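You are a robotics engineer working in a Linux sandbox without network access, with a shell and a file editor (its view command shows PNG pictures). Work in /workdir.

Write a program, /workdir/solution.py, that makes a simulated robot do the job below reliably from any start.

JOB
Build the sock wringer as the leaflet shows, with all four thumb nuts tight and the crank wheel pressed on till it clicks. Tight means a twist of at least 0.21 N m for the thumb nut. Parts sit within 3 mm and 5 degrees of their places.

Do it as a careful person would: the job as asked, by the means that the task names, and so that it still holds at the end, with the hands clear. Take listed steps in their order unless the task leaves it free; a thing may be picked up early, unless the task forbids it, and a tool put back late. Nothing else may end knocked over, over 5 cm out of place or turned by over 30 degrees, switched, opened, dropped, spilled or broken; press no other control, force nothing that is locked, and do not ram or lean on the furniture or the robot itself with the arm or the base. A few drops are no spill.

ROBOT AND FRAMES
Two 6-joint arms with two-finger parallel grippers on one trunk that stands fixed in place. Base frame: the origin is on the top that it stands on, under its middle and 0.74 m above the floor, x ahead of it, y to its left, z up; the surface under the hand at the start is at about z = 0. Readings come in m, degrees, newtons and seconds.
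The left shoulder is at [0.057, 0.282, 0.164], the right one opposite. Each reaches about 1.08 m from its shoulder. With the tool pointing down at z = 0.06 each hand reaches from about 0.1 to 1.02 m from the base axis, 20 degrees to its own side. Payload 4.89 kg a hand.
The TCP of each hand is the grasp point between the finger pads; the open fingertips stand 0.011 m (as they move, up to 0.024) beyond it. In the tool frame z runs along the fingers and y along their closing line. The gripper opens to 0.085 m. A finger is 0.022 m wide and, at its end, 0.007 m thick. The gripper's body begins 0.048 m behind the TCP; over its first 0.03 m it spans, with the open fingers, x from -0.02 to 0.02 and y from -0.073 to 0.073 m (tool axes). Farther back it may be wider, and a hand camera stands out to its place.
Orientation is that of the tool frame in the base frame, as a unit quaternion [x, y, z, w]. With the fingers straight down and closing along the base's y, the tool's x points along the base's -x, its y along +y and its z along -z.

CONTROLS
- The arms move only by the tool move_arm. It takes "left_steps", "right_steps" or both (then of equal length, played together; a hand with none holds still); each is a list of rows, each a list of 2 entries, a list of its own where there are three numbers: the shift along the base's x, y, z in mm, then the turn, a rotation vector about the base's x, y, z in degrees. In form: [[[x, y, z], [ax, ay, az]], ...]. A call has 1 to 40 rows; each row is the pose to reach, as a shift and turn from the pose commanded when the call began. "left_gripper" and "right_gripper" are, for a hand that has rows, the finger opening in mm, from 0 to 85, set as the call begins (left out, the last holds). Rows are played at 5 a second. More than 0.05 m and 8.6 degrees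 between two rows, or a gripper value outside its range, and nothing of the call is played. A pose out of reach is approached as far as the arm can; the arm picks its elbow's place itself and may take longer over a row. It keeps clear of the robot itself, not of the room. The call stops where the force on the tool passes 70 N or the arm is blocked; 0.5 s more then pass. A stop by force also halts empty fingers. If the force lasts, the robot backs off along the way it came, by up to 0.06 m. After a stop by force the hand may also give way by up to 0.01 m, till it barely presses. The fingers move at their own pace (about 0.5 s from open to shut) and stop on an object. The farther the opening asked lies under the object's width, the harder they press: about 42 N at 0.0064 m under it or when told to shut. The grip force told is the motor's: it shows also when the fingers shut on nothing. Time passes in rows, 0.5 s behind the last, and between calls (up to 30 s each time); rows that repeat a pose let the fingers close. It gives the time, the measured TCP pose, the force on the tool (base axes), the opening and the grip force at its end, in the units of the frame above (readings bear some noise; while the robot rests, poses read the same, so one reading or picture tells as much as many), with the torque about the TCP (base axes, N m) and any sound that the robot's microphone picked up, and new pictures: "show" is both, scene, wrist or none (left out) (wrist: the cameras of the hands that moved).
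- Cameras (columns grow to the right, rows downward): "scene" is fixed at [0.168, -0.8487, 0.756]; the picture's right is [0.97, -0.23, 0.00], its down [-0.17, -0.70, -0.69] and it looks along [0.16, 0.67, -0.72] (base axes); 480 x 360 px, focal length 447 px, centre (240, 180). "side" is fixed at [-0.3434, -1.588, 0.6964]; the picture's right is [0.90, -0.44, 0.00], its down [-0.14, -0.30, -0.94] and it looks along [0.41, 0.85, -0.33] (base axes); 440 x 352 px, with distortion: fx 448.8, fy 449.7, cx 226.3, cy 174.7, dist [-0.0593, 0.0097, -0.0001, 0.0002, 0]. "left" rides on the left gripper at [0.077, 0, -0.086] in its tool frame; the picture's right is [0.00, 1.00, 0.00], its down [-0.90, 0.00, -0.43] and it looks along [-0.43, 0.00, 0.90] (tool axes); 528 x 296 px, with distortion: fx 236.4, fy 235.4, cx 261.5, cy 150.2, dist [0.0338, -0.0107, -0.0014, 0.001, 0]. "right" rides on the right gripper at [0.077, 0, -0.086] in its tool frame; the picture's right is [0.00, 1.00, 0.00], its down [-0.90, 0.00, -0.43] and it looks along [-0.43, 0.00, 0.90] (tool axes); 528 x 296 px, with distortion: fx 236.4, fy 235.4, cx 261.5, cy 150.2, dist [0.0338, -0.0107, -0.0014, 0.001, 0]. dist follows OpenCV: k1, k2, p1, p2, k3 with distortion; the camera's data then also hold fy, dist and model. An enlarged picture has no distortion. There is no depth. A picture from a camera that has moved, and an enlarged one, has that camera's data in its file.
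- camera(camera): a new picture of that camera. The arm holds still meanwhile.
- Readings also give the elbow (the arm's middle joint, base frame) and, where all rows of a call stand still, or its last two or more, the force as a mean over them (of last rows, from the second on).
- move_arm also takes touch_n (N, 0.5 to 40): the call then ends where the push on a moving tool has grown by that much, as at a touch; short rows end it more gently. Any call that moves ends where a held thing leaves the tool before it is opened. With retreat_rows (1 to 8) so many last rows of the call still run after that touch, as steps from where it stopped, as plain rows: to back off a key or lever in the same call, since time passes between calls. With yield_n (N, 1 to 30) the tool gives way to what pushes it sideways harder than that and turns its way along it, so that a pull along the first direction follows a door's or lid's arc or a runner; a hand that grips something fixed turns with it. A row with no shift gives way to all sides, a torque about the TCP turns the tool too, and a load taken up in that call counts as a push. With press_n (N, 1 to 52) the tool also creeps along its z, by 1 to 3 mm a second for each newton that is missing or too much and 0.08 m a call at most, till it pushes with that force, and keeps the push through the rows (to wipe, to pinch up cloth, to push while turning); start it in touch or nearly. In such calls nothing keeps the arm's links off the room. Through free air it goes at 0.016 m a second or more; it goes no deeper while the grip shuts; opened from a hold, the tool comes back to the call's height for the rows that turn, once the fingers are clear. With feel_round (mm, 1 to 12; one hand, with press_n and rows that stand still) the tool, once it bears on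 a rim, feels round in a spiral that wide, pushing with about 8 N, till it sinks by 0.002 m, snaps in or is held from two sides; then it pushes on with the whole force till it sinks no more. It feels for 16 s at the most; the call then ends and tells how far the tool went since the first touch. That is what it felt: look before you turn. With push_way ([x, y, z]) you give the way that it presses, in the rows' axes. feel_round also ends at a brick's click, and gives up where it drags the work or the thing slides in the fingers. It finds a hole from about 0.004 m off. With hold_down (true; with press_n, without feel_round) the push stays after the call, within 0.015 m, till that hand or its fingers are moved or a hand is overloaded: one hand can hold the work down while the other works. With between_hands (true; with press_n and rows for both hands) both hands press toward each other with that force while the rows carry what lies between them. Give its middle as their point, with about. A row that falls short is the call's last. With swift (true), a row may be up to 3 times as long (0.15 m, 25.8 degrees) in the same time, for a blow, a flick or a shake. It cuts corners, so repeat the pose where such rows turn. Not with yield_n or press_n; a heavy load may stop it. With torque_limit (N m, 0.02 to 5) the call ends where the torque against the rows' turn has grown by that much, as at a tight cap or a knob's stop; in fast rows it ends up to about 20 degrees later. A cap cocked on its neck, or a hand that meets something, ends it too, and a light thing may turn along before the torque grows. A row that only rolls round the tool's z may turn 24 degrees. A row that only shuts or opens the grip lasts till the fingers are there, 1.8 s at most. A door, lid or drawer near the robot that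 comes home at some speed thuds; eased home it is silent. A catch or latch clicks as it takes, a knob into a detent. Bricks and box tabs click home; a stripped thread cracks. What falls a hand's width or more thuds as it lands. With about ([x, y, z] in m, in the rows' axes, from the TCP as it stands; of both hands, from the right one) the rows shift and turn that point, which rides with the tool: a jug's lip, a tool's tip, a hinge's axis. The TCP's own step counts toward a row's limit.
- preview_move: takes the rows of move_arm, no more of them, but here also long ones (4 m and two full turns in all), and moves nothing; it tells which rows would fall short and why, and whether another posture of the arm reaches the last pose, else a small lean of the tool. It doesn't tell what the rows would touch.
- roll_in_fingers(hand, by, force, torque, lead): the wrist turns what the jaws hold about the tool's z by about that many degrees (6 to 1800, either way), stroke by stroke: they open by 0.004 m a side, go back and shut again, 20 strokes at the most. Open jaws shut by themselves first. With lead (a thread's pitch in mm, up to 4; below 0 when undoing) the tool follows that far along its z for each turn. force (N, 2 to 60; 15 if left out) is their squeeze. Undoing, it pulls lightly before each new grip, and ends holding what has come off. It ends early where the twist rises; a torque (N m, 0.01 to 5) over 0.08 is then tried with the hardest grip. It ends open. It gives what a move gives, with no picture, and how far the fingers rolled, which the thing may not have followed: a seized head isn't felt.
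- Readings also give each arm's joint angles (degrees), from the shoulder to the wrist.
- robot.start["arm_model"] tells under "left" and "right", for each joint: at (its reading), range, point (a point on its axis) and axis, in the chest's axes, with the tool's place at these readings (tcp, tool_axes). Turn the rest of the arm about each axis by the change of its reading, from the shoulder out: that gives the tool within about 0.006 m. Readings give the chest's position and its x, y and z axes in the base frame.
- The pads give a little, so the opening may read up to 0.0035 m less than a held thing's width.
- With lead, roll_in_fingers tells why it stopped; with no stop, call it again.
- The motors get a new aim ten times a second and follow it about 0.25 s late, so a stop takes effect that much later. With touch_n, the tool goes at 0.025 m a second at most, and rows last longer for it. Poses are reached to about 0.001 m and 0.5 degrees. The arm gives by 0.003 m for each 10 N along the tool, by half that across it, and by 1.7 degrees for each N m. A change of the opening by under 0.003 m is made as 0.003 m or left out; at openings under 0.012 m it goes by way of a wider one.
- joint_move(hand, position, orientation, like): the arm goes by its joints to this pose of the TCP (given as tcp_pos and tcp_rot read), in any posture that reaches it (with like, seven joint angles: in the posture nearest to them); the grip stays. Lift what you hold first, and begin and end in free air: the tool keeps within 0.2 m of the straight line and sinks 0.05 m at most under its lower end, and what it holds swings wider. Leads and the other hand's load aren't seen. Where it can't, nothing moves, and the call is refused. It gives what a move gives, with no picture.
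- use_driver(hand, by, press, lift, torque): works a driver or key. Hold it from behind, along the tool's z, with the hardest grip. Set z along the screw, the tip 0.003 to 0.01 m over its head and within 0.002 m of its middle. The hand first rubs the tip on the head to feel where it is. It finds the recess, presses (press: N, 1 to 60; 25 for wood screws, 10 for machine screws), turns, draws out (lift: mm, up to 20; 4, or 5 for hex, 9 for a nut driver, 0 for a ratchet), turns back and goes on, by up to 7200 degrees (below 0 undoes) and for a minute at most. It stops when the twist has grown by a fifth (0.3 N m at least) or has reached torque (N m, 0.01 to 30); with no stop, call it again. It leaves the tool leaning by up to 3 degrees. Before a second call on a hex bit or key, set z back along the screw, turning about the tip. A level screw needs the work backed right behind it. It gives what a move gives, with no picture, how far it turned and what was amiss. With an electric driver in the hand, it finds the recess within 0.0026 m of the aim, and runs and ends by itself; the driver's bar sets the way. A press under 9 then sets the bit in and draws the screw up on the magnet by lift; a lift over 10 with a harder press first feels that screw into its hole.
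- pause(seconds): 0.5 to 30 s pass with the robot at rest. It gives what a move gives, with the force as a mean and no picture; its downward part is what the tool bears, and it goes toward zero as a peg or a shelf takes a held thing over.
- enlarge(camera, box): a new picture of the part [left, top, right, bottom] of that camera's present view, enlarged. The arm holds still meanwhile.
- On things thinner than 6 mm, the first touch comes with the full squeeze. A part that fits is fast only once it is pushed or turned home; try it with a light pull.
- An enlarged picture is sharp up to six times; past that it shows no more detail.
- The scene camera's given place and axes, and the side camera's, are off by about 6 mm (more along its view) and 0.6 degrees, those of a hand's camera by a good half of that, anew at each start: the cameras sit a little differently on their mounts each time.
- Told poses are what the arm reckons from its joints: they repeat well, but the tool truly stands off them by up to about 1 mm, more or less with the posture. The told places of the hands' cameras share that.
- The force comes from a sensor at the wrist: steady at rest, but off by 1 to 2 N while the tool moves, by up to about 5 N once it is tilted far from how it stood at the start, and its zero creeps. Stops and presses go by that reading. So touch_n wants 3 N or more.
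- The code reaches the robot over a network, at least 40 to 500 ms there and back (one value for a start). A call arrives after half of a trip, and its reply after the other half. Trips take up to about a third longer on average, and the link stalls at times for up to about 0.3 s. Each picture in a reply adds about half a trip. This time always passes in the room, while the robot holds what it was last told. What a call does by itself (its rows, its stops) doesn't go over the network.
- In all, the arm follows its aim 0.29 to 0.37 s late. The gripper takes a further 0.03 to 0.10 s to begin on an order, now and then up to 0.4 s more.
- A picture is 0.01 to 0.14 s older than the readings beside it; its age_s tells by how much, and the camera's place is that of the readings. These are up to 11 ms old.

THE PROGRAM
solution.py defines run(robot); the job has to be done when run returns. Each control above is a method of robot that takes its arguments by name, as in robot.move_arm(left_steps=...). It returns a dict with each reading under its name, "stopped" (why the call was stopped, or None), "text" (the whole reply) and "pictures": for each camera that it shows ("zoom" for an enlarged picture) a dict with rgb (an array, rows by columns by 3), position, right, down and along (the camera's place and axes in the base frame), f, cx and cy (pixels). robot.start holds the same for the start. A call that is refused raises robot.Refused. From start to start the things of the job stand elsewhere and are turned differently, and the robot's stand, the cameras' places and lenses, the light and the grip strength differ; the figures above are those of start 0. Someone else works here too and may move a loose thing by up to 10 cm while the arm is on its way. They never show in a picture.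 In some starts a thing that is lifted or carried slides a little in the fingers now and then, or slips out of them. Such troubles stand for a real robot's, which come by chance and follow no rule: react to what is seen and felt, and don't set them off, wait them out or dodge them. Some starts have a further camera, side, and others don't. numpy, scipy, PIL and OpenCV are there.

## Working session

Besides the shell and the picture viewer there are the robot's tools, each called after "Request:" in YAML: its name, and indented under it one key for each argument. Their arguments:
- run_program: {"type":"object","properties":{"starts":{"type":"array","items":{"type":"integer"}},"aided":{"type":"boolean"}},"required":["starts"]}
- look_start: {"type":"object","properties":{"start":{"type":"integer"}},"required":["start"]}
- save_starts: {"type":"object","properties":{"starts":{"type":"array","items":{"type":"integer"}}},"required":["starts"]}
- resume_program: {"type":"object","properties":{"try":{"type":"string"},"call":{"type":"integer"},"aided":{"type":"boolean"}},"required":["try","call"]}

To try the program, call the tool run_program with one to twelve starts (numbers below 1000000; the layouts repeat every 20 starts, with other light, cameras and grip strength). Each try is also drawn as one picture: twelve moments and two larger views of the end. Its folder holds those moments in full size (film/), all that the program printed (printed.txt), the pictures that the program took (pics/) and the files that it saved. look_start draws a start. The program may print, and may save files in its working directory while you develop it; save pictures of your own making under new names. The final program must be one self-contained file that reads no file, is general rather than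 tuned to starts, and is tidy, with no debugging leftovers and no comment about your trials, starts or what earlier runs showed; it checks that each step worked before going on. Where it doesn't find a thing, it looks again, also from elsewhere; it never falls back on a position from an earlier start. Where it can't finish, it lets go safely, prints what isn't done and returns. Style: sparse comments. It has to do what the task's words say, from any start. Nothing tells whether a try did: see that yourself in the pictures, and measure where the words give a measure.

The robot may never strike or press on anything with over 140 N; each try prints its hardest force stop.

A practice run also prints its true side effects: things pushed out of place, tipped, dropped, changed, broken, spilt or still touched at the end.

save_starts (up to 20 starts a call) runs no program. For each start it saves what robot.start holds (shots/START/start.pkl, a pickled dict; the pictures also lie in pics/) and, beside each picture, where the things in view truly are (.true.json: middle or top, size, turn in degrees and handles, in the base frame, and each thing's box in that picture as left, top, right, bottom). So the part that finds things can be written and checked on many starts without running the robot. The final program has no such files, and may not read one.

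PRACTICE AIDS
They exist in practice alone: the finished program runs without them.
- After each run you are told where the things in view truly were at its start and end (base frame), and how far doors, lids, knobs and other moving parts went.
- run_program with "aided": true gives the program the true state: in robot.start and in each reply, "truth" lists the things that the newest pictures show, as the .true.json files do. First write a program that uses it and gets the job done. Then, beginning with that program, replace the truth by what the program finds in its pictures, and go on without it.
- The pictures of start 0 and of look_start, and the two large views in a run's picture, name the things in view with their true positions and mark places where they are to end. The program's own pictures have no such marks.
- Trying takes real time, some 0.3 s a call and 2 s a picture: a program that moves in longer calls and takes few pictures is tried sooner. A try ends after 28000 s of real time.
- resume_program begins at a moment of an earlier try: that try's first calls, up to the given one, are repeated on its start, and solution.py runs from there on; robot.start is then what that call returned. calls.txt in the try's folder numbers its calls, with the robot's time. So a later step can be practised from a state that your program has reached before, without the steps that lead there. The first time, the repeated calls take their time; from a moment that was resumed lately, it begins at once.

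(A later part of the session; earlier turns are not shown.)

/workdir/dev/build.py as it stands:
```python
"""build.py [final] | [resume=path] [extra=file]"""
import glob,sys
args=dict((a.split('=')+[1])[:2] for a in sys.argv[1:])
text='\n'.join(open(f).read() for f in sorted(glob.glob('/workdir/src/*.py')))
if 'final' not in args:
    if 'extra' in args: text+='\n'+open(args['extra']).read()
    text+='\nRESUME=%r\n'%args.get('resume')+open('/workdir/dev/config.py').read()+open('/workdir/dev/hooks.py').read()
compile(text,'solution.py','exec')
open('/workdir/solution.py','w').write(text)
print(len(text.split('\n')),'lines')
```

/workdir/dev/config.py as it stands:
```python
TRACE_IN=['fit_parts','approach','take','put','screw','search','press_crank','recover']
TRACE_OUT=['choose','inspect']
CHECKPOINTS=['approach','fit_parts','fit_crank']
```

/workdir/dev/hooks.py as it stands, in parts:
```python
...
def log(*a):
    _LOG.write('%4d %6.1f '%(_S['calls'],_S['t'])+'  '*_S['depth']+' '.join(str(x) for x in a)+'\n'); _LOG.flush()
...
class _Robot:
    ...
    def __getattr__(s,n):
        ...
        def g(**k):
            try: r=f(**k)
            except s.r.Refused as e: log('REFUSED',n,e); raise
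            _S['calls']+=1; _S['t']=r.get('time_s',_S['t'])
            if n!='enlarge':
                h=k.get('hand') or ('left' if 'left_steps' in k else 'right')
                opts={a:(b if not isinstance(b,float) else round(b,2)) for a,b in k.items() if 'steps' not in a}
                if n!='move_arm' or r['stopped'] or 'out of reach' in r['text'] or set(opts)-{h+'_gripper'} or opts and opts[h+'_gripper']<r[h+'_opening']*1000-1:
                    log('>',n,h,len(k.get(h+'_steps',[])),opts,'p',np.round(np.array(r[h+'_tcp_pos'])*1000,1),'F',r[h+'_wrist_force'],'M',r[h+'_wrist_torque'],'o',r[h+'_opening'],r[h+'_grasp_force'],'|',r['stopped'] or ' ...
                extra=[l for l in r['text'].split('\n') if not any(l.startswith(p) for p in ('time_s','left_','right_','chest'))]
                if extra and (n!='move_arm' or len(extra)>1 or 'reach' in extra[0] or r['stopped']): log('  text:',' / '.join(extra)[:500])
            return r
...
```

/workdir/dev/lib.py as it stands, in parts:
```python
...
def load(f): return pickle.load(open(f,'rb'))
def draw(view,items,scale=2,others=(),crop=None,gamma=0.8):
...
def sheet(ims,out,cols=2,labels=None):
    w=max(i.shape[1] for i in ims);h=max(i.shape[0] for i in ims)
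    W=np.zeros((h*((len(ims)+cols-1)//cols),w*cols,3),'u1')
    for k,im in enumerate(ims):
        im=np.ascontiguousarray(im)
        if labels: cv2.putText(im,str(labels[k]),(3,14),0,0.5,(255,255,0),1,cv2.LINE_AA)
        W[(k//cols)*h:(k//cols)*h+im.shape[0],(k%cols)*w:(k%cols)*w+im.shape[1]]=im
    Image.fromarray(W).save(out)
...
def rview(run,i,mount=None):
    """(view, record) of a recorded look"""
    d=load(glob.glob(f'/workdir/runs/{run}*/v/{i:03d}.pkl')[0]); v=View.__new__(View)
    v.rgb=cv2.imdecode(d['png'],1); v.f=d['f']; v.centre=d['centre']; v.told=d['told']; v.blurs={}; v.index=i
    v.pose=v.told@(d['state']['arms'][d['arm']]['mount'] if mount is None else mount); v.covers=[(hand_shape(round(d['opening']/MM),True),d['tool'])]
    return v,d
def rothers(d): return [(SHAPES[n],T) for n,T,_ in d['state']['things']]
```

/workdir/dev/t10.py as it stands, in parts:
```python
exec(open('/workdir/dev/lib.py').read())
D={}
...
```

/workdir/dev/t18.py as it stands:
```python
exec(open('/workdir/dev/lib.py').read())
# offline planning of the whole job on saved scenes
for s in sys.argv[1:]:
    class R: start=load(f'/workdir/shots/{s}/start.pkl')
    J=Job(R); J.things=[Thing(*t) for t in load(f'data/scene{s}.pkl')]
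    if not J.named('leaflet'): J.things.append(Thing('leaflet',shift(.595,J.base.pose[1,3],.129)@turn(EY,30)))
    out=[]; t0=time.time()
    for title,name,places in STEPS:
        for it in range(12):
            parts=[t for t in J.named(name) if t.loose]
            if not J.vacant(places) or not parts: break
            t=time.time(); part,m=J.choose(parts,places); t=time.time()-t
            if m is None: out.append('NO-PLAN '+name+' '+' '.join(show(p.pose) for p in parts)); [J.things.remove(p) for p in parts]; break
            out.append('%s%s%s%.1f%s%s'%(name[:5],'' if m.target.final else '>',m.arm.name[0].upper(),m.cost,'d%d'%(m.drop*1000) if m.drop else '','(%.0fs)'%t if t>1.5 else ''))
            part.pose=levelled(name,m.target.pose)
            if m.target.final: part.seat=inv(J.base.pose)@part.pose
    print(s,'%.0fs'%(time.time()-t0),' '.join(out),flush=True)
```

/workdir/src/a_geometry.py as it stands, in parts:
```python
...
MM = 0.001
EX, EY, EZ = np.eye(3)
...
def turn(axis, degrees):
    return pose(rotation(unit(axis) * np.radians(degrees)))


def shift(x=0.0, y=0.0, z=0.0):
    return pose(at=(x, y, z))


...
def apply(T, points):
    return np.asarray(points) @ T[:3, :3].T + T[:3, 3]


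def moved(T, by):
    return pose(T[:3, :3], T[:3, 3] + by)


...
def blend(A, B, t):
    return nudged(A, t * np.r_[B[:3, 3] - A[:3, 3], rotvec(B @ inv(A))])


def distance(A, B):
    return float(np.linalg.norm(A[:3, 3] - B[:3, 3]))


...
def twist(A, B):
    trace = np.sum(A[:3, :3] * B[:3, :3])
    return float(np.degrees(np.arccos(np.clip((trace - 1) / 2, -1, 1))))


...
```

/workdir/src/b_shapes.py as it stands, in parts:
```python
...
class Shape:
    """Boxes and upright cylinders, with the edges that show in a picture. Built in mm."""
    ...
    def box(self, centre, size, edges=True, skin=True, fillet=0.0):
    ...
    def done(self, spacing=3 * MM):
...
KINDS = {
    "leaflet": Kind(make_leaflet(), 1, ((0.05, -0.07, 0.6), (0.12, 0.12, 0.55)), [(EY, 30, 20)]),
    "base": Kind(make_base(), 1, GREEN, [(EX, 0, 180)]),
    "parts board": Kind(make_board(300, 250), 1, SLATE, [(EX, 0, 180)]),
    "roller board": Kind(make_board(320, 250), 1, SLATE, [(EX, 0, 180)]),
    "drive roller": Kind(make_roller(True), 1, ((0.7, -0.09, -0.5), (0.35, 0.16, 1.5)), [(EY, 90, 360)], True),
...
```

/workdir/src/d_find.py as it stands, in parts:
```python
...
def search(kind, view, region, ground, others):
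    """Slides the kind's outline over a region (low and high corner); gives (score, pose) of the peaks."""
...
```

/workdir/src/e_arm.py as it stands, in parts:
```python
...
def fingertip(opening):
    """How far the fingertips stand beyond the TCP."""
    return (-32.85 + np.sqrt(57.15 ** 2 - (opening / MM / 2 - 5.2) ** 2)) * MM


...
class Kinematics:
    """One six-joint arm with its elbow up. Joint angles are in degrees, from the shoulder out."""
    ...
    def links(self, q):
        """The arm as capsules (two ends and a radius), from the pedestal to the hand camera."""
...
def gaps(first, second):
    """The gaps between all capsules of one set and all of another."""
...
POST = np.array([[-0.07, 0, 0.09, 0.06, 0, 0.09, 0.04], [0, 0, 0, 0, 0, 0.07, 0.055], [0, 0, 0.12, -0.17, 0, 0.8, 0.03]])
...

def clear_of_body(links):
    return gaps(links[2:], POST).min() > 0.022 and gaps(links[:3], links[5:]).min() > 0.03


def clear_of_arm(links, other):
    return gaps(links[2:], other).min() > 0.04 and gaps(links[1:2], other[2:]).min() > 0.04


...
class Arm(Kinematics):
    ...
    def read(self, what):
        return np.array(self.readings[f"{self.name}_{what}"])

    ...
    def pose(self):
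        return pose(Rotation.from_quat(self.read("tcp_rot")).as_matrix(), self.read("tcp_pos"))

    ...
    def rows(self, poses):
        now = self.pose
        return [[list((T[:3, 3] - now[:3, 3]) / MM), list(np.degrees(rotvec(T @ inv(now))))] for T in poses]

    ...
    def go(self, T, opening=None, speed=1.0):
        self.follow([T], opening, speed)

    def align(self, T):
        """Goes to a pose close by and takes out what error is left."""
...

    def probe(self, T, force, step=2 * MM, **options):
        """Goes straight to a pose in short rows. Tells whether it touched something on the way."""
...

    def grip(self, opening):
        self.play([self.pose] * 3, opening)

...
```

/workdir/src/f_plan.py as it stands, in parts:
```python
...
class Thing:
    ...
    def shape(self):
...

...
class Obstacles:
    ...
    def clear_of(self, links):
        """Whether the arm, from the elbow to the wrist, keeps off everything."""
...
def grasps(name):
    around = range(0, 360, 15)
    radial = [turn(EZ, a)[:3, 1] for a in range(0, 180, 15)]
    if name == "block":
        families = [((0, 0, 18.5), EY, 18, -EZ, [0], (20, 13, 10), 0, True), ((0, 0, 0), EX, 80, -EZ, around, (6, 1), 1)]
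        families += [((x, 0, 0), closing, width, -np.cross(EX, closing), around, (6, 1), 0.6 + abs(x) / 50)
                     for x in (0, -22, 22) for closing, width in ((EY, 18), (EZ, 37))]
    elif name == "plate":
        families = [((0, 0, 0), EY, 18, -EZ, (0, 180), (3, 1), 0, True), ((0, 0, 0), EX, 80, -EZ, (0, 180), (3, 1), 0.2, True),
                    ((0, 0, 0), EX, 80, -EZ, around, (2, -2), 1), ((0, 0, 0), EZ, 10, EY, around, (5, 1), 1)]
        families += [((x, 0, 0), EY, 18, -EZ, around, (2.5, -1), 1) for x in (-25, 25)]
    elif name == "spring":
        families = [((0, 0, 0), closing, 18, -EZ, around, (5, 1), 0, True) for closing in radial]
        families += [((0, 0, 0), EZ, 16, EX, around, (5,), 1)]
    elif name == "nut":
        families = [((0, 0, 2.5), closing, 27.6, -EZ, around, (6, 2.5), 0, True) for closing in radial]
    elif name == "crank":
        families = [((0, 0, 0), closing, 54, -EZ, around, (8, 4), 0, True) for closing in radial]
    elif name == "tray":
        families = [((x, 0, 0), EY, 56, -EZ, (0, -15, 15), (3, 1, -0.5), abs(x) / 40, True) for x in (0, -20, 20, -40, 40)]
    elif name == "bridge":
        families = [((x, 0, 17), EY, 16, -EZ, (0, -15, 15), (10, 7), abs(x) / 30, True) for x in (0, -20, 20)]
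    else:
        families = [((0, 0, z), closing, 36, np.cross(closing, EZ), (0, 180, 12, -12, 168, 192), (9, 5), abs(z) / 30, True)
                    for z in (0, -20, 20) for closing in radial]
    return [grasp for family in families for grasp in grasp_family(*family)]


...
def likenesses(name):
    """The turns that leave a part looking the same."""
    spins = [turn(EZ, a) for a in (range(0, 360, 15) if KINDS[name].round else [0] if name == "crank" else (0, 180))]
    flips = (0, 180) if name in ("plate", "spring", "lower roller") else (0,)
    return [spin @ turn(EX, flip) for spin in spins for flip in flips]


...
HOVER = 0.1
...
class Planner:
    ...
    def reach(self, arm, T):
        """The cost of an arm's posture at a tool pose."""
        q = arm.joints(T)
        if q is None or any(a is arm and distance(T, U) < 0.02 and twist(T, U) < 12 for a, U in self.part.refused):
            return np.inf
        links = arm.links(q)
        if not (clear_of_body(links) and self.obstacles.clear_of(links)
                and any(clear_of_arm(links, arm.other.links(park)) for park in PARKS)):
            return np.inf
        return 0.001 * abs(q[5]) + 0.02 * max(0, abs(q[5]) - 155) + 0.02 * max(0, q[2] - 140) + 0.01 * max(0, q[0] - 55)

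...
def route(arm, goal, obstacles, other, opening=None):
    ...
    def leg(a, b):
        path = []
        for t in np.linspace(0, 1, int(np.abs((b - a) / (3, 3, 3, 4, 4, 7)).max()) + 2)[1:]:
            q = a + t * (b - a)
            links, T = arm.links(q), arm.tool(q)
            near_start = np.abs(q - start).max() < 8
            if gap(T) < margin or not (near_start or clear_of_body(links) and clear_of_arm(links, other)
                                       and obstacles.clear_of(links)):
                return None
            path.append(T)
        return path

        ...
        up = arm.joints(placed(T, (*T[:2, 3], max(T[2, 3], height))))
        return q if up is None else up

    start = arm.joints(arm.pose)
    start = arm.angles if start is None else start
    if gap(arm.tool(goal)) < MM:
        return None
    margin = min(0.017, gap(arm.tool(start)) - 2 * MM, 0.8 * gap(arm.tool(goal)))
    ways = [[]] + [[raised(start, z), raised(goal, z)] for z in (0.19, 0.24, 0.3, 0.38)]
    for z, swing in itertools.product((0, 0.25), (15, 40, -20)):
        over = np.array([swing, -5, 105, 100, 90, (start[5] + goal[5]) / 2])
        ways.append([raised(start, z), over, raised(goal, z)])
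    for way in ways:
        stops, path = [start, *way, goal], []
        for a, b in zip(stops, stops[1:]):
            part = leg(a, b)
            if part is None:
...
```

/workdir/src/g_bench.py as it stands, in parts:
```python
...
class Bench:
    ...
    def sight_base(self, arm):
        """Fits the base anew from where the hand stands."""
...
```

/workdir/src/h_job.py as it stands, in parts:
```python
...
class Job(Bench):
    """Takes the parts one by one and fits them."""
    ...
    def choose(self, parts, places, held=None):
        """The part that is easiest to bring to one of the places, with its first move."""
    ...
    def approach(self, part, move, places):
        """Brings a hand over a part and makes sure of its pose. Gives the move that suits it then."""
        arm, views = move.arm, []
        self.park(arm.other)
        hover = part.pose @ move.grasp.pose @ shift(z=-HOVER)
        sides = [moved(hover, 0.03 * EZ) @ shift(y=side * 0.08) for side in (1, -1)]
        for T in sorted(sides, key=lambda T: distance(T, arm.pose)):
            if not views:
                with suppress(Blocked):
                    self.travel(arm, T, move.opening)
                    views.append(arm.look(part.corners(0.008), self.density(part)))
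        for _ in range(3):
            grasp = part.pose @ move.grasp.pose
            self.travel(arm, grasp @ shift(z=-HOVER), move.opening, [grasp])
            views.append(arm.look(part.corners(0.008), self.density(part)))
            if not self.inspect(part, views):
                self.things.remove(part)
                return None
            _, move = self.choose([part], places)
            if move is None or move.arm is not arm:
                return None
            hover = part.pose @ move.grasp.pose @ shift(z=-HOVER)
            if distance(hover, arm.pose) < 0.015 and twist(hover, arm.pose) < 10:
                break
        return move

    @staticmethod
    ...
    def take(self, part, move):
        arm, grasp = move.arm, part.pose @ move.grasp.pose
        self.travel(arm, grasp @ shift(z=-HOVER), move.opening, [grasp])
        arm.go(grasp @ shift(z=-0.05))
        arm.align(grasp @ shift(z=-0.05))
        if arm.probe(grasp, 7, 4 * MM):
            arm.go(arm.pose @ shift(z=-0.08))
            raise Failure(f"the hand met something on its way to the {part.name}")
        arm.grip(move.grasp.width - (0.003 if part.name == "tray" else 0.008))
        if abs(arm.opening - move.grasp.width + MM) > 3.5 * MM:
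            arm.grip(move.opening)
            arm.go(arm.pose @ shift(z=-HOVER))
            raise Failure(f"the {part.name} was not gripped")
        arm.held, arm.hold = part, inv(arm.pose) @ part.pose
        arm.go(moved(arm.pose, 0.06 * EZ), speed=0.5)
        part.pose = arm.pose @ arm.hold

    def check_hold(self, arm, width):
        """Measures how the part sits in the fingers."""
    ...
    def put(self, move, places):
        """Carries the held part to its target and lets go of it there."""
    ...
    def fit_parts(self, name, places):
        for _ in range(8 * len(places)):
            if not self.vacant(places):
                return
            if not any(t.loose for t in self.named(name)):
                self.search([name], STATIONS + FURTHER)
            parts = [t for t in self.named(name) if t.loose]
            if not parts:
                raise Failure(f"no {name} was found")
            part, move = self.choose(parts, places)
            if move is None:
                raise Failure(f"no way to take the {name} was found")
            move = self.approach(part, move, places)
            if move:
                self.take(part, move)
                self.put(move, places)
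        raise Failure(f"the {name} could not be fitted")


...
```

```bash
cd /workdir; cat dev/t10.py; python3 - <<'E'
exec(open('/workdir/dev/lib.py').read())
import re,collections
D=[load(f) for f in glob.glob('runs/011_start*/prev.pkl')]
C=collections.Counter(); rows=[]
for out,st in D:
    K={n:Kinematics(st,n) for n in ('left','right')}
    for n,qs,Q,r in out:
        m=re.search(r'\(row (\d+): ([^;)]*)',r['text']); k=int(m[1])-1 if m else len(qs)
        o='left' if n=='right' else 'right'; O=K[o].links(Q[o])
        def g(q):
            L=K[n].links(q); return gaps(L[:3],L[5:]).min(),gaps(L[2:],POST).min(),gaps(L[1:],O).min()
        if m: C[re.sub(r'[\d.]+','#',m[2])[:90]]+=1
        ok=[g(q)[0] for q in qs[:k]]
        rows.append((min(ok+[1]),g(qs[k]) if m else None,m[2][:60] if m else ''))
print(C)
print('lowest ok self gaps',sorted(round(r[0]*1000) for r in rows)[:40])
for r in sorted([r for r in rows if r[1] and r[1][0]<0.05],key=lambda r:-r[1][0]): print(np.round(np.array(r[1])*1000),r[2])
E
```

```text
exec(open('/workdir/dev/lib.py').read())
D={}
for s in range(20):
    vs,truth=survey_views(s)
    P=[]
    for t in truth:
        k=NAMES[t['name']]; c=np.array(t['centre']); R=turn(EZ,t['yaw'])
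        if 'roller' in k: P.append((k,[c+(0,y,0.017) for y in (-.04,0,.04)]+[c+(x,0,.014) for x in (-.009,.009)]))
        elif k=='base': P.append((k,[c*(1,1,0)+apply(R,(x,y,.015)) for x in (-.03,.03) for y in (-.02,.02)]))
        elif k in('bridge','tray'): P.append((k,[c+apply(R,(x,0,.005)) for x in (-.03,0,.03)]))
        elif k in('block','plate') and t['tilt']<5: P.append((k,[c+apply(R,(0,y,t['size'][2]/2)) for y in (-.018,.018)]))
        elif k=='nut' and t['tilt']<5: P.append((k,[c+(x,y,.0075) for x,y in((.008,0),(-.008,0),(0,.008),(0,-.008))]))
        elif k=='spring' and t['tilt']<5: P.append((k,[c+(x,y,.008) for x,y in((.006,0),(-.006,0),(0,.006),(0,-.006))]))
        if k=='lower roller':
            dy=c[1]+.425; P.append(('board',[(.255,-.33+dy,.008),(.33,-.54+dy,.008),(.43,-.47+dy,.008)])); P.append(('table',[(.25,-.62+dy,0),(.16,-.25+dy,0),(.15,dy,0)]))
    for k,pts in P:
        for v in vs:
            px=v.project(np.array(pts)); ok=v.inside(px)&v.unhidden(np.array(pts),[])
            if ok.all():
                x=sample(v.tints,px[None])[0]; 
                D.setdefault(k,[]).append(x[np.argmax(np.hypot(x[:,0],x[:,1]))] if k in('nut','spring') else np.median(x,0))
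for k,v in D.items():
    v=np.array(v); print('%-13s'%k,len(v),*[np.round(np.percentile(v[:,i],[2,10,50,90,98]),2) for i in range(3)])
sheet([vs[0].rgb,vs[3].rgb],'pics/a.png',1)
Counter({'the arm would meet the other arm': 73, "the arm would meet the robot's body": 52, 'joint # at its end (# is at the shoulder': 45})
lowest ok self gaps [-5, -1, 0, 0, 2, 3, 4, 5, 6, 8, 8, 10, 11, 12, 13, 14, 16, 16, 18, 19, 22, 24, 26, 26, 28, 30, 30, 30, 31, 31, 31, 31, 31, 31, 32, 34, 36, 37, 38, 38]
[ 31. 371. 527.] the arm would meet the robot's body
[ 31. 142. 287.] the arm would meet the robot's body
[ 29. 191. 316.] the arm would meet the robot's body
[ 28. 172. 343.] the arm would meet the robot's body
[ 26. 105. 307.] the arm would meet the robot's body
[ 25.  69. 364.] the arm would meet the robot's body
[ 22. 157. 333.] the arm would meet the robot's body
[ 20. 177. 282.] the arm would meet the robot's body
[ 18. 152. 401.] the arm would meet the robot's body
[ 12.  62. 275.] the arm would meet the robot's body
[ 12.  28. 349.] the arm would meet the robot's body
[  5. 286. 366.] the arm would meet the robot's body
[  4.  22. 336.] the arm would meet the robot's body
[  3. 353. 473.] the arm would meet the robot's body
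[  2. 201. 389.] the arm would meet the robot's body
[  2. 106. 352.] the arm would meet the robot's body
[  1.  79. 292.] the arm would meet the robot's body
[ -0. 170. 425.] the arm would meet the robot's body
[ -1.  14. 233.] the arm would meet the robot's body
[ -2. 257. 527.] the arm would meet the robot's body
[ -3. 158. 407.] the arm would meet the robot's body
[ -5. 109. 395.] the arm would meet the robot's body
[ -6. 197. 399.] the arm would meet the robot's body
```

```bash
cd /workdir; python3 - <<'E'
p='src/e_arm.py'; s=open(p).read()
s=s.replace('''def clear_of_body(links):
    return gaps(links[2:], POST).min() > 0.022 and gaps(links[:3], links[5:]).min() > 0.03
''','''def body_gap(links):
    """The room between an arm and the trunk or its own shoulder; below zero the robot may refuse the pose."""
    return min(gaps(links[2:], POST).min() - 0.022, gaps(links[:3], links[5:]).min() - 0.032)
''')
s=s.replace('''    def grip(self, opening):''','''    def reaches(self, T):
        rows = self.rows([blend(self.pose, T, t) for t in (0.25, 0.5, 0.75, 1)])
        return "fall short" not in self.robot.preview_move(**{f"{self.name}_steps": rows})["text"]

    def grip(self, opening):''')
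open(p,'w').write(s)
p='src/f_plan.py'; s=open(p).read()
s=s.replace('''distance(T, U) < 0.02 and twist(T, U) < 12''','''distance(T, U) < 0.015 and twist(T, U) < 6''')
s=s.replace('''        if not (clear_of_body(links) and self.obstacles.clear_of(links)
''','''        cramp = max(0.0, -body_gap(links))
        if not (cramp < 0.028 and self.obstacles.clear_of(links)
''')
s=s.replace('''        return 0.001 * abs(q[5]) + 0.02 * max(0, abs(q[5]) - 155) + 0.02 * max(0, q[2] - 140) + 0.01 * max(0, q[0] - 55)''','''        strain = 0.02 * max(0, abs(q[5]) - 155) + 0.01 * max(0, q[2] - 140) + 0.01 * max(0, q[0] - 55)
        return strain + 0.001 * abs(q[5]) + 70 * cramp''')
s=s.replace('''(near_start or clear_of_body(links) and clear_of_arm(links, other)''','''(near_start or body_gap(links) > cramp and clear_of_arm(links, other)''')
s=s.replace('''    ways = [[]] + [[raised''','''    cramp = min(0.0, body_gap(arm.links(start)), body_gap(arm.links(goal))) - MM
    ways = [[]] + [[raised''')
s=s.replace('''for z in (0, -20, 20) for closing in radial]''','''for z in (0, -20, 20, -40, 40) for closing in radial]''')
s=s.replace('''    radial = [turn(EZ, a)[:3, 1] for a in range(0, 180, 15)]''','''    radial = [turn(EZ, a)[:3, 1] for a in np.arange(0, 180, 7.5 if "roller" in name else 15)]''')
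s=s.replace('''    spins = [turn(EZ, a) for a in (range(0, 360, 15) if KINDS[name].round else [0] if name == "crank" else (0, 180))]''','''    step = 7.5 if "roller" in name else 15 if KINDS[name].round else 360 if name == "crank" else 180
    spins = [turn(EZ, a) for a in np.arange(0, 360, step)]''')
open(p,'w').write(s)
p='src/h_job.py'; s=open(p).read()
s=s.replace('''            _, move = self.choose([part], places)
            if move is None or move.arm is not arm:
                return None
            hover = part.pose @ move.grasp.pose @ shift(z=-HOVER)
            if distance(hover, arm.pose) < 0.015 and twist(hover, arm.pose) < 10:
                break
        return move
''','''            _, move = self.choose([part], places)
            if move is None or move.arm is not arm:
                return None
            hover = part.pose @ move.grasp.pose @ shift(z=-HOVER)
            if distance(hover, arm.pose) < 0.015 and twist(hover, arm.pose) < 10:
                break
        return move
''')
s=s.replace('''        arm.go(grasp @ shift(z=-0.05))
        arm.align''','''        if not arm.reaches(grasp):
            part.refused.append((arm, grasp))
            return False
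        arm.go(grasp @ shift(z=-0.05))
        arm.align''')
s=s.replace('''        arm.go(moved(arm.pose, 0.06 * EZ), speed=0.5)
        part.pose = arm.pose @ arm.hold
''','''        arm.go(moved(arm.pose, 0.06 * EZ), speed=0.5)
        part.pose = arm.pose @ arm.hold
        return True
''')
s=s.replace('''            if move:
                self.take(part, move)
                self.put(move, places)''','''            if move and self.take(part, move):
                self.put(move, places)''')
open(p,'w').write(s)
E
python3 dev/t18.py 0; python3 - <<'E'
import pickle,glob
D=pickle.load(open(glob.glob('/workdir/runs/011_start*/prev.pkl')[0],'rb'))[0]
print({r['text'][:150] for n,qs,Q,r in D if 'row' not in r['text']})
E
python3 dev/build.py
```

```text
0 18s trayR1.5 blockL0.5 blockL0.5 lowerR2.9(2s) blockL0.3 blockL0.2 driveL0.9 plateL0.7 plateR2.0d10 sprinL0.2 sprinL0.2 sprinL0.2 sprinL0.2 bridgR0.6 nutL0.2(4s) nutL0.5(3s) nutR1.6(2s) nut>L4.5(2s) nutL0.2
set()
1879 lines
```

```bash
cd /workdir; python3 - <<'E'
import pickle,glob,re,collections
D=pickle.load(open(glob.glob('/workdir/runs/011_start*/prev.pkl')[0],'rb'))[0]
print(collections.Counter(re.sub(r'[\d.]+','#',r['text'][:75]) for n,qs,Q,r in D).most_common(5)); print(D[0][3].keys())
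print([r['text'] for n,qs,Q,r in D if '(row' not in r['text']][:1])
E
```

```text
[('every row is in reach', 140), ('right hand would fall short: row #, #, #, #, #, #, #, #, #, #, #', 13), ('left hand would fall short: row #, #, #, #, #, #, #, #, #, #, #,', 12), ('left hand would fall short: row #, #, #, #, #, #, #, #, # (row #:', 5), ('left hand would fall short: row #, #, #, #, #, #, #, #, #, #, # ', 5)]
dict_keys(['text', 'left hand would fall short'])
['every row is in reach']
```

Request:
run_program:
  starts: [0]

```text
start 0: the program ran to its end; ended at 144 s after 83 calls; force stops 0; side effects: none; picture: runs/014_start0/film.png
truly, at the start (base frame, m): wringer base middle [0.34, -0.141, 0.069], turned -83.0 degrees; bearing block middle [0.411, 0.268, 0.027], turned 64.0 degrees; rubber spring middle [0.31, 0.208, 0.016], turned 0.0 degrees; bearing block middle [0.445, 0.182, 0.027], turned -90.0 degrees; rubber spring middle [0.305, 0.116, 0.016], turned 79.0 degrees; bearing block middle [0.425, 0.131, 0.027], turned 120.0 degrees; rubber spring middle [0.382, 0.192, 0.016], turned 9.0 degrees; bearing block middle [0.445, 0.074, 0.027], turned -90.0 degrees; rubber spring middle [0.48, 0.279, 0.016], turned -107.0 degrees; keeper plate middle [0.332, 0.282, 0.013], turned -2.0 degrees; keeper plate middle [0.345, 0.095, 0.013], turned 0.0 degrees; lower roller middle [0.222, -0.425, 0.026], turned 180.0 degrees; drive roller middle [0.29, -0.433, 0.026], turned 180.0 degrees; top bridge middle [0.378, -0.425, 0.019], turned -90.0 degrees; drip tray middle [0.477, -0.385, 0.013], turned -90.0 degrees; thumb nut middle [0.223, 0.245, 0.016], turned -90.0 degrees
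truly, at the end (base frame, m): wringer base middle [0.34, -0.141, 0.069], turned -83.0 degrees; bearing block middle [0.411, 0.268, 0.027], turned 64.0 degrees; bearing block middle [0.445, 0.182, 0.027], turned -90.0 degrees; bearing block middle [0.425, 0.131, 0.027], turned 120.0 degrees; bearing block middle [0.445, 0.074, 0.027], turned -90.0 degrees; rubber spring middle [0.48, 0.279, 0.016], turned -107.0 degrees; keeper plate middle [0.332, 0.282, 0.013], turned -2.0 degrees; keeper plate middle [0.345, 0.095, 0.013], turned 0.0 degrees; lower roller middle [0.222, -0.425, 0.026], turned 180.0 degrees; drive roller middle [0.29, -0.433, 0.026], turned 180.0 degrees; top bridge middle [0.378, -0.425, 0.019], turned -90.0 degrees; drip tray middle [0.477, -0.385, 0.013], turned -90.0 degrees; thumb nut middle [0.395, 0.02, 0.011], turned 7.0 degrees; crank wheel middle [0.487, -0.515, 0.032], turned -173.0 degrees; roller board middle [0.35, -0.435, 0.007], turned -90.0 degrees; wringer leaflet middle [0.615, -0.13, 0.133], turned -90.0 degrees
CRASH KeyError('right_tcp_pos') log('>',n,h,len(k.get(h+'_steps',[])),opts,'p',np.round(np.array(r[h+'_tcp_pos'])*1000,1),'F',r[h+'_wrist_force'],'M',r[h+'_wrist_torque'],'o',r[h+'_opening'],r[h+'_grasp_force'],'|',r['stopped'] or '')
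calls 83 sim 144 real 249 cpu 77
```

```bash
cd /workdir; python3 - <<'E'
p='dev/hooks.py'; s=open(p).read()
s=s.replace("""            if n!='enlarge':
""","""            if n=='preview_move':
                if 'short' in r['text']: log('preview',r['text'][:300])
            elif n!='enlarge':
""")
open(p,'w').write(s)
E
grep -v '^ *File\|^    [a-z~^]' runs/014_start0/log.txt | cut -c1-250 | tail -18; tail -3 runs/014_start0/calls.txt; ls runs/014_start0; python3 dev/build.py resume=/workdir/runs/014_start0/cp0074.pkl
```

```text
  74  100.5   approach tray[ 476.7 -387.8   11.9] ypr[-89.7   2.1  -5. ] Move(right w56 o68 rel68 drop0 cost1.64 final lean0 at [ 340.  -141.7   20. ] ypr[-82.9  -0.   -0. ]) ..
  81  141.2     refine inspect tray [14, 15] Fit(0.91/0.96 n190 [ 477.1 -385.2   12.6] ypr[-90.   -0.4  -1.2]) d[0.4  2.53 0.75] r[-2.53 -3.86 -0.42]
  81  141.2     fit settled tray [14, 15] sup 0.82 n180 d[0.06 0.17 0.  ] r[-0.  0.  0.]
  81  141.2     inspect -> True 0.1s
  81  141.2     choose -> [tray[ 477.1 -385.2   13. ] ypr[-90.1  -0.   -0. ], Move(right w56 o68 rel68 drop0 cost0.79 final lean0 at [ 340.  -141.7   20. ] ypr[-82.9  -0.   -0. ])] 0.1s
  81  141.2   approach -> Move(right w56 o68 rel68 drop0 cost0.79 final lean0 at [ 340.  -141.7   20. ] ypr[-82.9  -0.   -0. ]) 0.3s
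  81  141.2   take tray[ 477.1 -385.2   13. ] ypr[-90.1  -0.   -0. ] Move(right w56 o68 rel68 drop0 cost0.79 final lean0 at [ 340.  -141.7   20. ] ypr[-82.9  -0.   -0. ])
  83  144.0 Traceback (most recent call last):
         ~~~~^^^^^^^^^^^^^^^
           ~^^^^^^^^^^^^^
                ~~~~~~~~~^^^^^^^^^^^^
           ~^^^^^^^^^^^^^
           ~~~~~~~~~~~^^^^^^^
                               ~~~~~~~~~~~~~~~~~~~~~~~^^^^^^^^^^^^^^^^^^^^^^^^^^^^^^^^
                                                                     ~^^^^^^^^^^^^^^
KeyError: 'right_tcp_pos'

  83  144.0 == checkpoint 83
81 141.9 s enlarge
82 144.0 s move_arm
83 144.3 s preview_move
calls.txt
cp0074.pkl
cp0083.pkl
film
film.png
log.txt
pics
printed.txt
solution.py
start.pkl
v
1881 lines
```

Request:
resume_program:
  try: "014_start0"
  call: 74

```text
start 0: the program ran to its end; ended at 248 s after 98 calls; force stops 0; side effects: wr block3 is still touched; picture: runs/015_start0/film.png
truly, at the start (base frame, m): wringer base middle [0.34, -0.141, 0.069], turned -83.0 degrees; bearing block middle [0.411, 0.268, 0.027], turned 64.0 degrees; rubber spring middle [0.31, 0.208, 0.016], turned 0.0 degrees; bearing block middle [0.445, 0.182, 0.027], turned -90.0 degrees; rubber spring middle [0.305, 0.116, 0.016], turned 79.0 degrees; bearing block middle [0.425, 0.131, 0.027], turned 120.0 degrees; rubber spring middle [0.382, 0.192, 0.016], turned 9.0 degrees; bearing block middle [0.445, 0.074, 0.027], turned -90.0 degrees; rubber spring middle [0.48, 0.279, 0.016], turned -107.0 degrees; keeper plate middle [0.332, 0.282, 0.013], turned -2.0 degrees; keeper plate middle [0.345, 0.095, 0.013], turned 0.0 degrees; lower roller middle [0.222, -0.425, 0.026], turned 180.0 degrees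; drive roller middle [0.29, -0.433, 0.026], turned 180.0 degrees; top bridge middle [0.378, -0.425, 0.019], turned -90.0 degrees; drip tray middle [0.477, -0.385, 0.013], turned -90.0 degrees; thumb nut middle [0.223, 0.245, 0.016], turned -90.0 degrees
truly, at the end (base frame, m): wringer base middle [0.34, -0.141, 0.069], turned -83.0 degrees; bearing block middle [0.411, 0.268, 0.027], turned 64.0 degrees; rubber spring middle [0.31, 0.208, 0.016], turned 0.0 degrees; bearing block middle [0.445, 0.182, 0.027], turned -90.0 degrees; rubber spring middle [0.305, 0.116, 0.016], turned 79.0 degrees; bearing block middle [0.425, 0.131, 0.027], turned 120.0 degrees; bearing block middle [0.332, -0.062, 0.17], turned -83.0 degrees; rubber spring middle [0.48, 0.279, 0.016], turned -107.0 degrees; keeper plate middle [0.332, 0.282, 0.013], turned -2.0 degrees; keeper plate middle [0.345, 0.095, 0.013], turned 0.0 degrees; lower roller middle [0.222, -0.425, 0.026], turned 180.0 degrees; drive roller middle [0.29, -0.433, 0.026], turned 180.0 degrees; top bridge middle [0.378, -0.425, 0.019], turned -90.0 degrees; drip tray middle [0.34, -0.142, 0.021], turned -82.0 degrees; thumb nut middle [0.223, 0.245, 0.016], turned -90.0 degrees; thumb nut middle [0.223, 0.125, 0.016], turned -90.0 degrees
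CRASH Failure('the block did not go down') File "solution.py", line 1716, in put
calls 172 sim 248 real 267 cpu 4
```

```bash
cd /workdir; cat > dev/lg.sh <<'E'
#!/bin/bash
# lg.sh RUN [pattern] : the log without tracebacks
grep -v '^ *File\|^    [a-z~^ ]*[~^]\|^    [a-z]\|^$' /workdir/runs/$1*/log.txt | sed 's/ypr//g; s/  */ /g; s/\[ /[/g; s/ \]/]/g' | cut -c1-${W:-220}
E
chmod +x dev/lg.sh; dev/lg.sh 015 | tail -n +9
```

```text
 81 111.7 approach -> Move(right w56 o68 rel68 drop0 cost1.07 final lean0 at [340. -141.7 20.] [-82.9 -0. -0.]) 0.4s
 81 111.7 take tray[477.1 -385.1 12.4] [-90. -0.1 -3.4] Move(right w56 o68 rel68 drop0 cost1.07 final lean0 at [340. -141.7 20.] [-82.9 -0. -0.])
 88 125.6 > move_arm right 13 {'touch_n': 7} p [478.2 -385.7 32.9] F [-0.9, 0.5, 0.5] M [-0.07, -0.12, 0.01] o 0.0684 0.0 | 
 89 127.5 > move_arm right 3 {'right_gripper': 53.0} p [478.2 -385.6 33.] F [-0.2, 0.9, 1.5] M [-0.24, -0.05, 0.04] o 0.056 20.1 | 
 90 129.7 take -> True 0.1s
 90 129.7 put Move(right w56 o68 rel68 drop0 cost1.07 final lean0 at [340. -141.7 20.] [-82.9 -0. -0.]) ..
 93 133.8 fit check_hold tray [3] sup 0.86 n64 d[-0.21 -0.14 1.95] r[0. -0.23 0.02]
 99 133.8 fit sight_base base [4] sup 0.75 n33 d[0.43 -0.18 -0.] r[0. 0. 0.25]
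 103 150.4 > move_arm right 33 {'touch_n': 12} p [340.6 -142.7 48.8] F [0.0, 0.5, 0.4] M [-0.08, 0.0, 0.0] o 0.056 20.6 | 
 104 152.7 > move_arm right 7 {'touch_n': 4} p [339.7 -142.1 42.5] F [-0.6, 0.5, -0.2] M [-0.07, -0.1, 0.0] o 0.056 20.5 | stopped in row 7 (right hand): the force on the tool changed by as much as was asked; the command
 104 152.7 text: right joints allow a turn about the tool's z of: [240.0, -100.0] / stopped in row 7 (right hand): the force on the tool changed by as much as was asked; the commanded pose now lies on the row's line, as 
 108 157.0 fit verify tray [5] sup 0.99 n66 d[-0.32 -1.07 1.19] r[0.04 0.22 0.35]
 108 157.0 == checkpoint 108
 108 157.0 fit_parts block ..
 108 157.0 choose -> [block[444.5 73.7 26.5] [-0.1 -0. -0.], Move(left w18 o30 rel30 drop0 cost0.50 final lean0 at [330.1 -62.5 33.5] [7.4 0. -0.])] 0.4s
 108 157.0 approach block[444.5 73.7 26.5] [-0.1 -0. -0.] Move(left w18 o30 rel30 drop0 cost0.50 final lean0 at [330.1 -62.5 33.5] [7.4 0. -0.]) ..
 115 170.3 refine inspect block [6, 7] Fit(0.90/0.98 n264 [444.8 74. 25.7] [0. -0. 0.]) d[0.25 0.26 -0.83] r[0. -0.02 0.1]
 115 170.3 fit settled block [6, 7] sup 0.80 n264 d[-0.01 -0.02 -0.] r[-0. 0. 0.26]
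 115 170.3 inspect -> True 0.1s
 115 170.3 choose -> [block[444.5 74.1 26.5] [0.3 0. -0.], Move(left w18 o30 rel30 drop0 cost0.50 final lean0 at [330.1 -62.5 33.5] [7.4 0. -0.])] 0.1s
 115 170.3 approach -> Move(left w18 o30 rel30 drop0 cost0.50 final lean0 at [330.1 -62.5 33.5] [7.4 0. -0.]) 0.4s
 115 170.3 take block[444.5 74.1 26.5] [0.3 0. -0.] Move(left w18 o30 rel30 drop0 cost0.50 final lean0 at [330.1 -62.5 33.5] [7.4 0. -0.])
 122 184.1 > move_arm left 13 {'touch_n': 7} p [444. 74.3 56.3] F [-0.2, 0.3, 0.1] M [-0.05, -0.04, 0.0] o 0.0304 0.0 | 
 123 185.8 > move_arm left 3 {'left_gripper': 10.0} p [444. 74.2 56.6] F [-0.5, 0.5, 0.7] M [-0.06, -0.06, 0.0] o 0.0181 28.8 | 
 124 187.9 take -> True 0.1s
 124 187.9 put Move(left w18 o30 rel30 drop0 cost0.50 final lean0 at [330.1 -62.5 33.5] [7.4 0. -0.]) ..
 127 191.3 fit check_hold block [8] sup 0.93 n117 d[0.33 0.18 0.5] r[-0.04 0.14 0.03]
 131 191.3 fit sight_base base [9] sup 0.62 n275 d[0.01 0.4 -0.] r[-0. -0. -0.75]
 135 202.1 > move_arm left 33 {'touch_n': 12} p [330.1 -62.8 173.2] F [-4.1, 1.5, 1.9] M [-0.03, -0.07, 0.03] o 0.0181 28.7 | stopped in row 10 (left hand): the force on the tool changed by as much as was asked; the comm
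 135 202.1 text: left joints allow a turn about the tool's z of: [220.0, -120.0] / stopped in row 10 (left hand): the force on the tool changed by as much as was asked; the commanded pose now lies on the row's line, as f
 139 205.8 fit check_hold block [10] sup 0.93 n117 d[-0.1 0.33 0.02] r[-0.02 0.28 -0.03]
 143 205.8 fit sight_base base [11] sup 0.59 n257 d[-0.07 0.07 -0.] r[0. 0. 0.02]
 147 216.8 > move_arm left 33 {'touch_n': 12} p [329.9 -62.8 173.1] F [-0.7, -0.5, 0.7] M [0.02, -0.13, -0.01] o 0.0181 28.7 | stopped in row 10 (left hand): the force on the tool changed by as much as was asked; the com
 147 216.8 text: left joints allow a turn about the tool's z of: [220.0, -120.0] / stopped in row 10 (left hand): the force on the tool changed by as much as was asked; the commanded pose now lies on the row's line, as f
 151 220.7 fit check_hold block [12] sup 0.92 n117 d[-0.05 -0.08 -0.27] r[-0.07 0.11 0.02]
 155 220.7 fit sight_base base [13] sup 0.62 n276 d[0.13 0.01 -0.] r[-0. -0. 0.]
 159 231.4 > move_arm left 33 {'touch_n': 12} p [329.7 -62.2 173.] F [-0.6, 0.2, 1.8] M [-0.05, 0.02, 0.0] o 0.0181 29.1 | stopped in row 10 (left hand): the force on the tool changed by as much as was asked; the command
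 159 231.4 text: left joints allow a turn about the tool's z of: [220.0, -120.0] / stopped in row 10 (left hand): the force on the tool changed by as much as was asked; the commanded pose now lies on the row's line, as f
 163 235.1 fit check_hold block [14] sup 0.91 n120 d[-0.22 0.25 0.29] r[-0.02 -0.02 -0.1]
 167 235.1 fit sight_base base [15] sup 0.60 n255 d[0.12 0.01 -0.] r[0. -0. -0.01]
 171 245.9 > move_arm left 33 {'touch_n': 12} p [329.9 -63.2 173.1] F [-0.9, 0.4, 0.4] M [-0.09, -0.13, -0.01] o 0.0181 29.0 | stopped in row 10 (left hand): the force on the tool changed by as much as was asked; the com
 171 245.9 text: left joints allow a turn about the tool's z of: [220.0, -120.0] / stopped in row 10 (left hand): the force on the tool changed by as much as was asked; the commanded pose now lies on the row's line, as f
 172 248.1 !! put Failure the block did not go down
 172 248.1 !! fit_parts Failure the block did not go down
 172 248.1 Traceback (most recent call last):
<run_path>.Failure: the block did not go down
 172 248.1 == checkpoint 172
```

```bash
cd /workdir; cat > dev/ov.py <<'E'
"""ov.py RUN scale ids... : overlay of the believed scene after each look (state taken from the next look if there is one)"""
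exec(open('/workdir/dev/lib.py').read())
run=sys.argv[1]; sc=float(sys.argv[2]); ims=[]
for a in sys.argv[3:]:
    v,d=rview(run,int(a.rstrip('+-')))
    if a.endswith('+'): d=rview(run,int(a[:-1])+1)[1]
    O=rothers(d)
    im=draw(v,[] if a.endswith('-') else O,max(1,round(sc)),O)
    ims.append(im if sc>=1 else cv2.resize(im,None,fx=sc,fy=sc,interpolation=cv2.INTER_AREA))
sheet(ims,'/workdir/pics/a.png',max(1,1500//max(i.shape[1] for i in ims)),sys.argv[3:])
E
python3 dev/ov.py 015 1 11+ 12+; python3 -c "
from PIL import Image; print(Image.open('/workdir/pics/a.png').size)"
```

```text
(984, 1118)
```

View /workdir/pics/a.png

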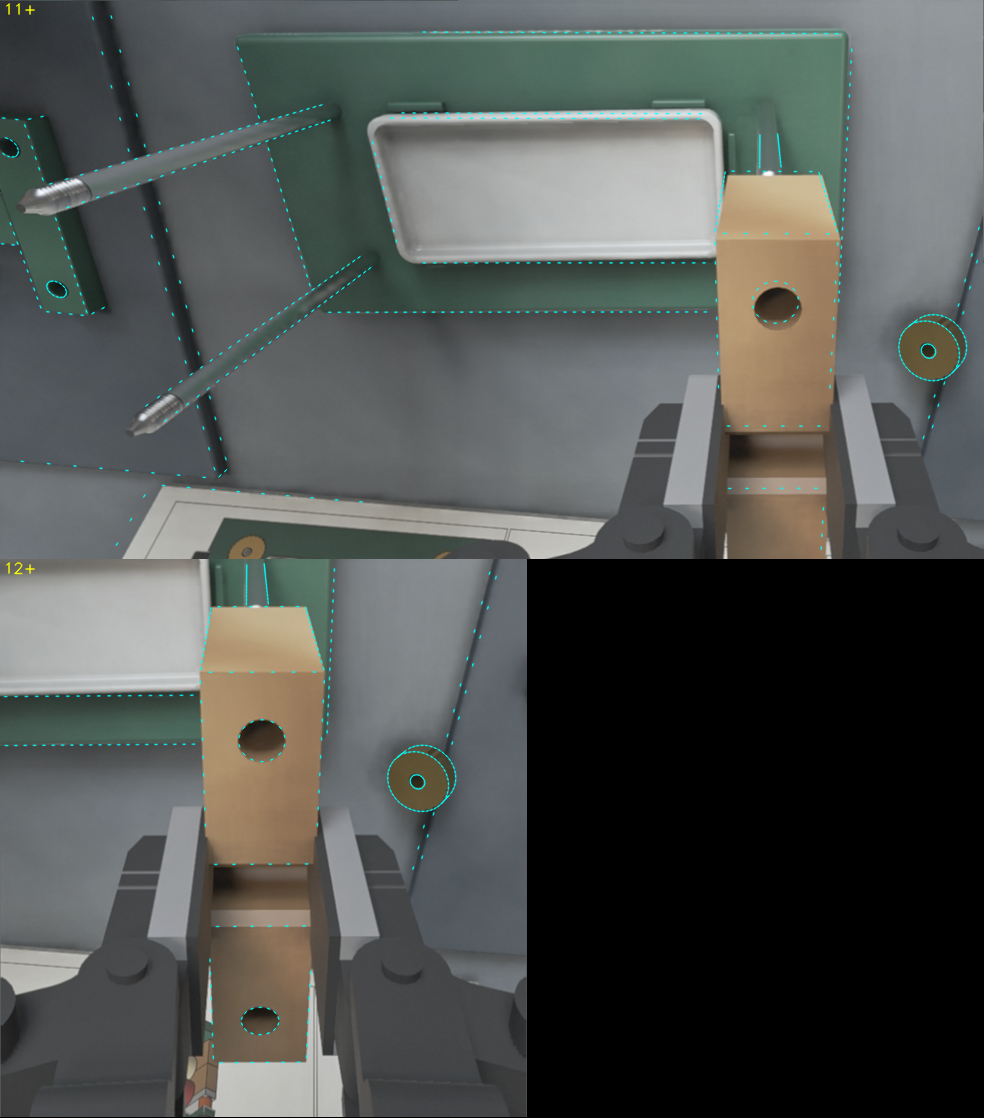

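```bash
cd /workdir; tail -2 runs/015_start0/calls.txt; cat > dev/x1.py <<'E'
def run(robot):
    job=Job(robot); arm=job.arms['left']; H=arm.pose
    bottom=lambda: apply(arm.pose@arm.hold,(0,0,-.0185))[2]*1000
    for dx,dy in [(0,0),(-.5,0),(-1,0),(-1.5,0),(-2,0),(.5,0),(1,0),(-1,.7),(-1,-.7),(0,.7),(0,-.7)]:
        T=moved(H,(dx*MM,dy*MM,-.016)); arm.go(T); arm.align(T); p=arm.pose[:3,3]*1000
        s=arm.probe(moved(T,(0,0,-.022)),5,1.5*MM)
        print(dx,dy,np.round(p-H[:3,3]*1000,2),'stop',s,'bottom %.1f'%bottom(),np.round(arm.pose[:2,3]*1000-H[:2,3]*1000,2),arm.read('wrist_force'),arm.read('wrist_torque'))
        arm.go(moved(arm.pose,(0,0,T[2,3]-arm.pose[2,3])),speed=.3)
    arm.go(H); job.sight_base(arm)
E
python3 dev/build.py resume=/workdir/runs/015_start0/cp0172.pkl extra=dev/x1.py
```

```text
171 245.9 s move_arm
172 248.1 s move_arm
1891 lines
```

Request:
resume_program:
  try: "015_start0"
  call: 172

```text
start 0: the program ran to its end; ended at 369 s after 69 calls; force stops 0; side effects: wr block3 is still touched; picture: runs/016_start0/film.png
truly, at the start (base frame, m): wringer base middle [0.34, -0.141, 0.069], turned -83.0 degrees; bearing block middle [0.411, 0.268, 0.027], turned 64.0 degrees; rubber spring middle [0.31, 0.208, 0.016], turned 0.0 degrees; bearing block middle [0.445, 0.182, 0.027], turned -90.0 degrees; rubber spring middle [0.305, 0.116, 0.016], turned 79.0 degrees; bearing block middle [0.425, 0.131, 0.027], turned 120.0 degrees; rubber spring middle [0.382, 0.192, 0.016], turned 9.0 degrees; bearing block middle [0.445, 0.074, 0.027], turned -90.0 degrees; rubber spring middle [0.48, 0.279, 0.016], turned -107.0 degrees; keeper plate middle [0.332, 0.282, 0.013], turned -2.0 degrees; keeper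 plate middle [0.345, 0.095, 0.013], turned 0.0 degrees; lower roller middle [0.222, -0.425, 0.026], turned 180.0 degrees; drive roller middle [0.29, -0.433, 0.026], turned 180.0 degrees; top bridge middle [0.378, -0.425, 0.019], turned -90.0 degrees; drip tray middle [0.477, -0.385, 0.013], turned -90.0 degrees; thumb nut middle [0.223, 0.245, 0.016], turned -90.0 degrees
truly, at the end (base frame, m): wringer base middle [0.34, -0.141, 0.069], turned -83.0 degrees; bearing block middle [0.411, 0.268, 0.027], turned 64.0 degrees; rubber spring middle [0.31, 0.208, 0.016], turned 0.0 degrees; bearing block middle [0.445, 0.182, 0.027], turned -90.0 degrees; rubber spring middle [0.305, 0.116, 0.016], turned 79.0 degrees; bearing block middle [0.425, 0.131, 0.027], turned 120.0 degrees; bearing block middle [0.332, -0.062, 0.17], turned -83.0 degrees; keeper plate middle [0.332, 0.282, 0.013], turned -2.0 degrees; keeper plate middle [0.345, 0.095, 0.013], turned 0.0 degrees; lower roller middle [0.222, -0.425, 0.026], turned 180.0 degrees; drive roller middle [0.29, -0.433, 0.026], turned 180.0 degrees; top bridge middle [0.378, -0.425, 0.019], turned -90.0 degrees; drip tray middle [0.34, -0.142, 0.021], turned -82.0 degrees; thumb nut middle [0.223, 0.245, 0.016], turned -90.0 degrees; thumb nut middle [0.223, 0.125, 0.016], turned -90.0 degrees; thumb nut middle [0.395, 0.02, 0.011], turned 7.0 degrees
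0 0 [ -0.4   0.  -16.1] stop True bottom 135.2 [-0.2 -0.2] [-3.8  0.3  0.9] [0.06 0.04 0.03]
-0.5 0 [ -0.4  -0.1 -15.9] stop True bottom 134.6 [-0.9 -0.4] [-1.1  0.1  0.2] [-0.04 -0.11  0.  ]
-1 0 [ -1.3   0.  -17.1] stop True bottom 123.9 [-1.5 -0.1] [-1.1  0.4  0.1] [-0.09 -0.16 -0.01]
-1.5 0 [ -1.9  -0.3 -16.3] stop False bottom 112.5 [-1.3  0.5] [-0.4  0.5 -0.7] [-0.1  -0.06  0.01]
-2 0 [ -2.8   0.7 -16.2] stop False bottom 113.3 [-2.  -1.1] [-0.7  0.1 -0.6] [-0.01 -0.1  -0.01]
0.5 0 [ -0.3  -0.1 -15.9] stop True bottom 135.1 [-0.2  0.1] [-5.6 -1.3  0.3] [-0.16  0.02 -0.03]
1 0 [  0.6  -0.1 -15.9] stop True bottom 135.1 [ 0.2 -0.2] [-8.4 -0.7  0.8] [-0.11  0.11  0.  ]
-1 0.7 [ -1.2   1.1 -16.2] stop True bottom 123.5 [-1.2  0.6] [-0.3  0.2  0.4] [-0.08 -0.06  0.01]
-1 -0.7 [ -1.5  -0.4 -16.5] stop True bottom 124.1 [-1.  -0.4] [-0.6  0.7  0.7] [-0.1 -0.1  0. ]
0 0.7 [  0.1   0.9 -15.9] stop True bottom 135.1 [0.  0.8] [-1.3  0.1 -0.5] [-0.06 -0.08 -0.01]
0 -0.7 [  0.1  -1.2 -16.3] stop True bottom 134.3 [-0.5 -0.9] [-1.1  0.7  0. ] [-0.1  -0.09  0.01]
calls 241 sim 367 real 267 cpu 1
```

```bash
cd /workdir; cat > dev/t21.py <<'E'
exec(open('/workdir/dev/lib.py').read())
M=load('data/mount0b.pkl')[0]
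v,d=rview('013',1,M); print(d['opening'],fingertip(d['opening']))
s=Shape(2); h=d['opening']*500; tip=fingertip(d['opening'])*1000
for k in (-1,1): s.box((0,k*(h+3.5),tip-19),(22,7,38))
s.done(); v.covers=[]
im=draw(v,[(s,d['tool'])],4,gamma=.6)
sheet([im[1330:2000,850:1400],im[1330:2000,2580:3130]],'pics/a.png',2)
E
python3 dev/t21.py
```

```text
0.085 0.010449336022622794
```

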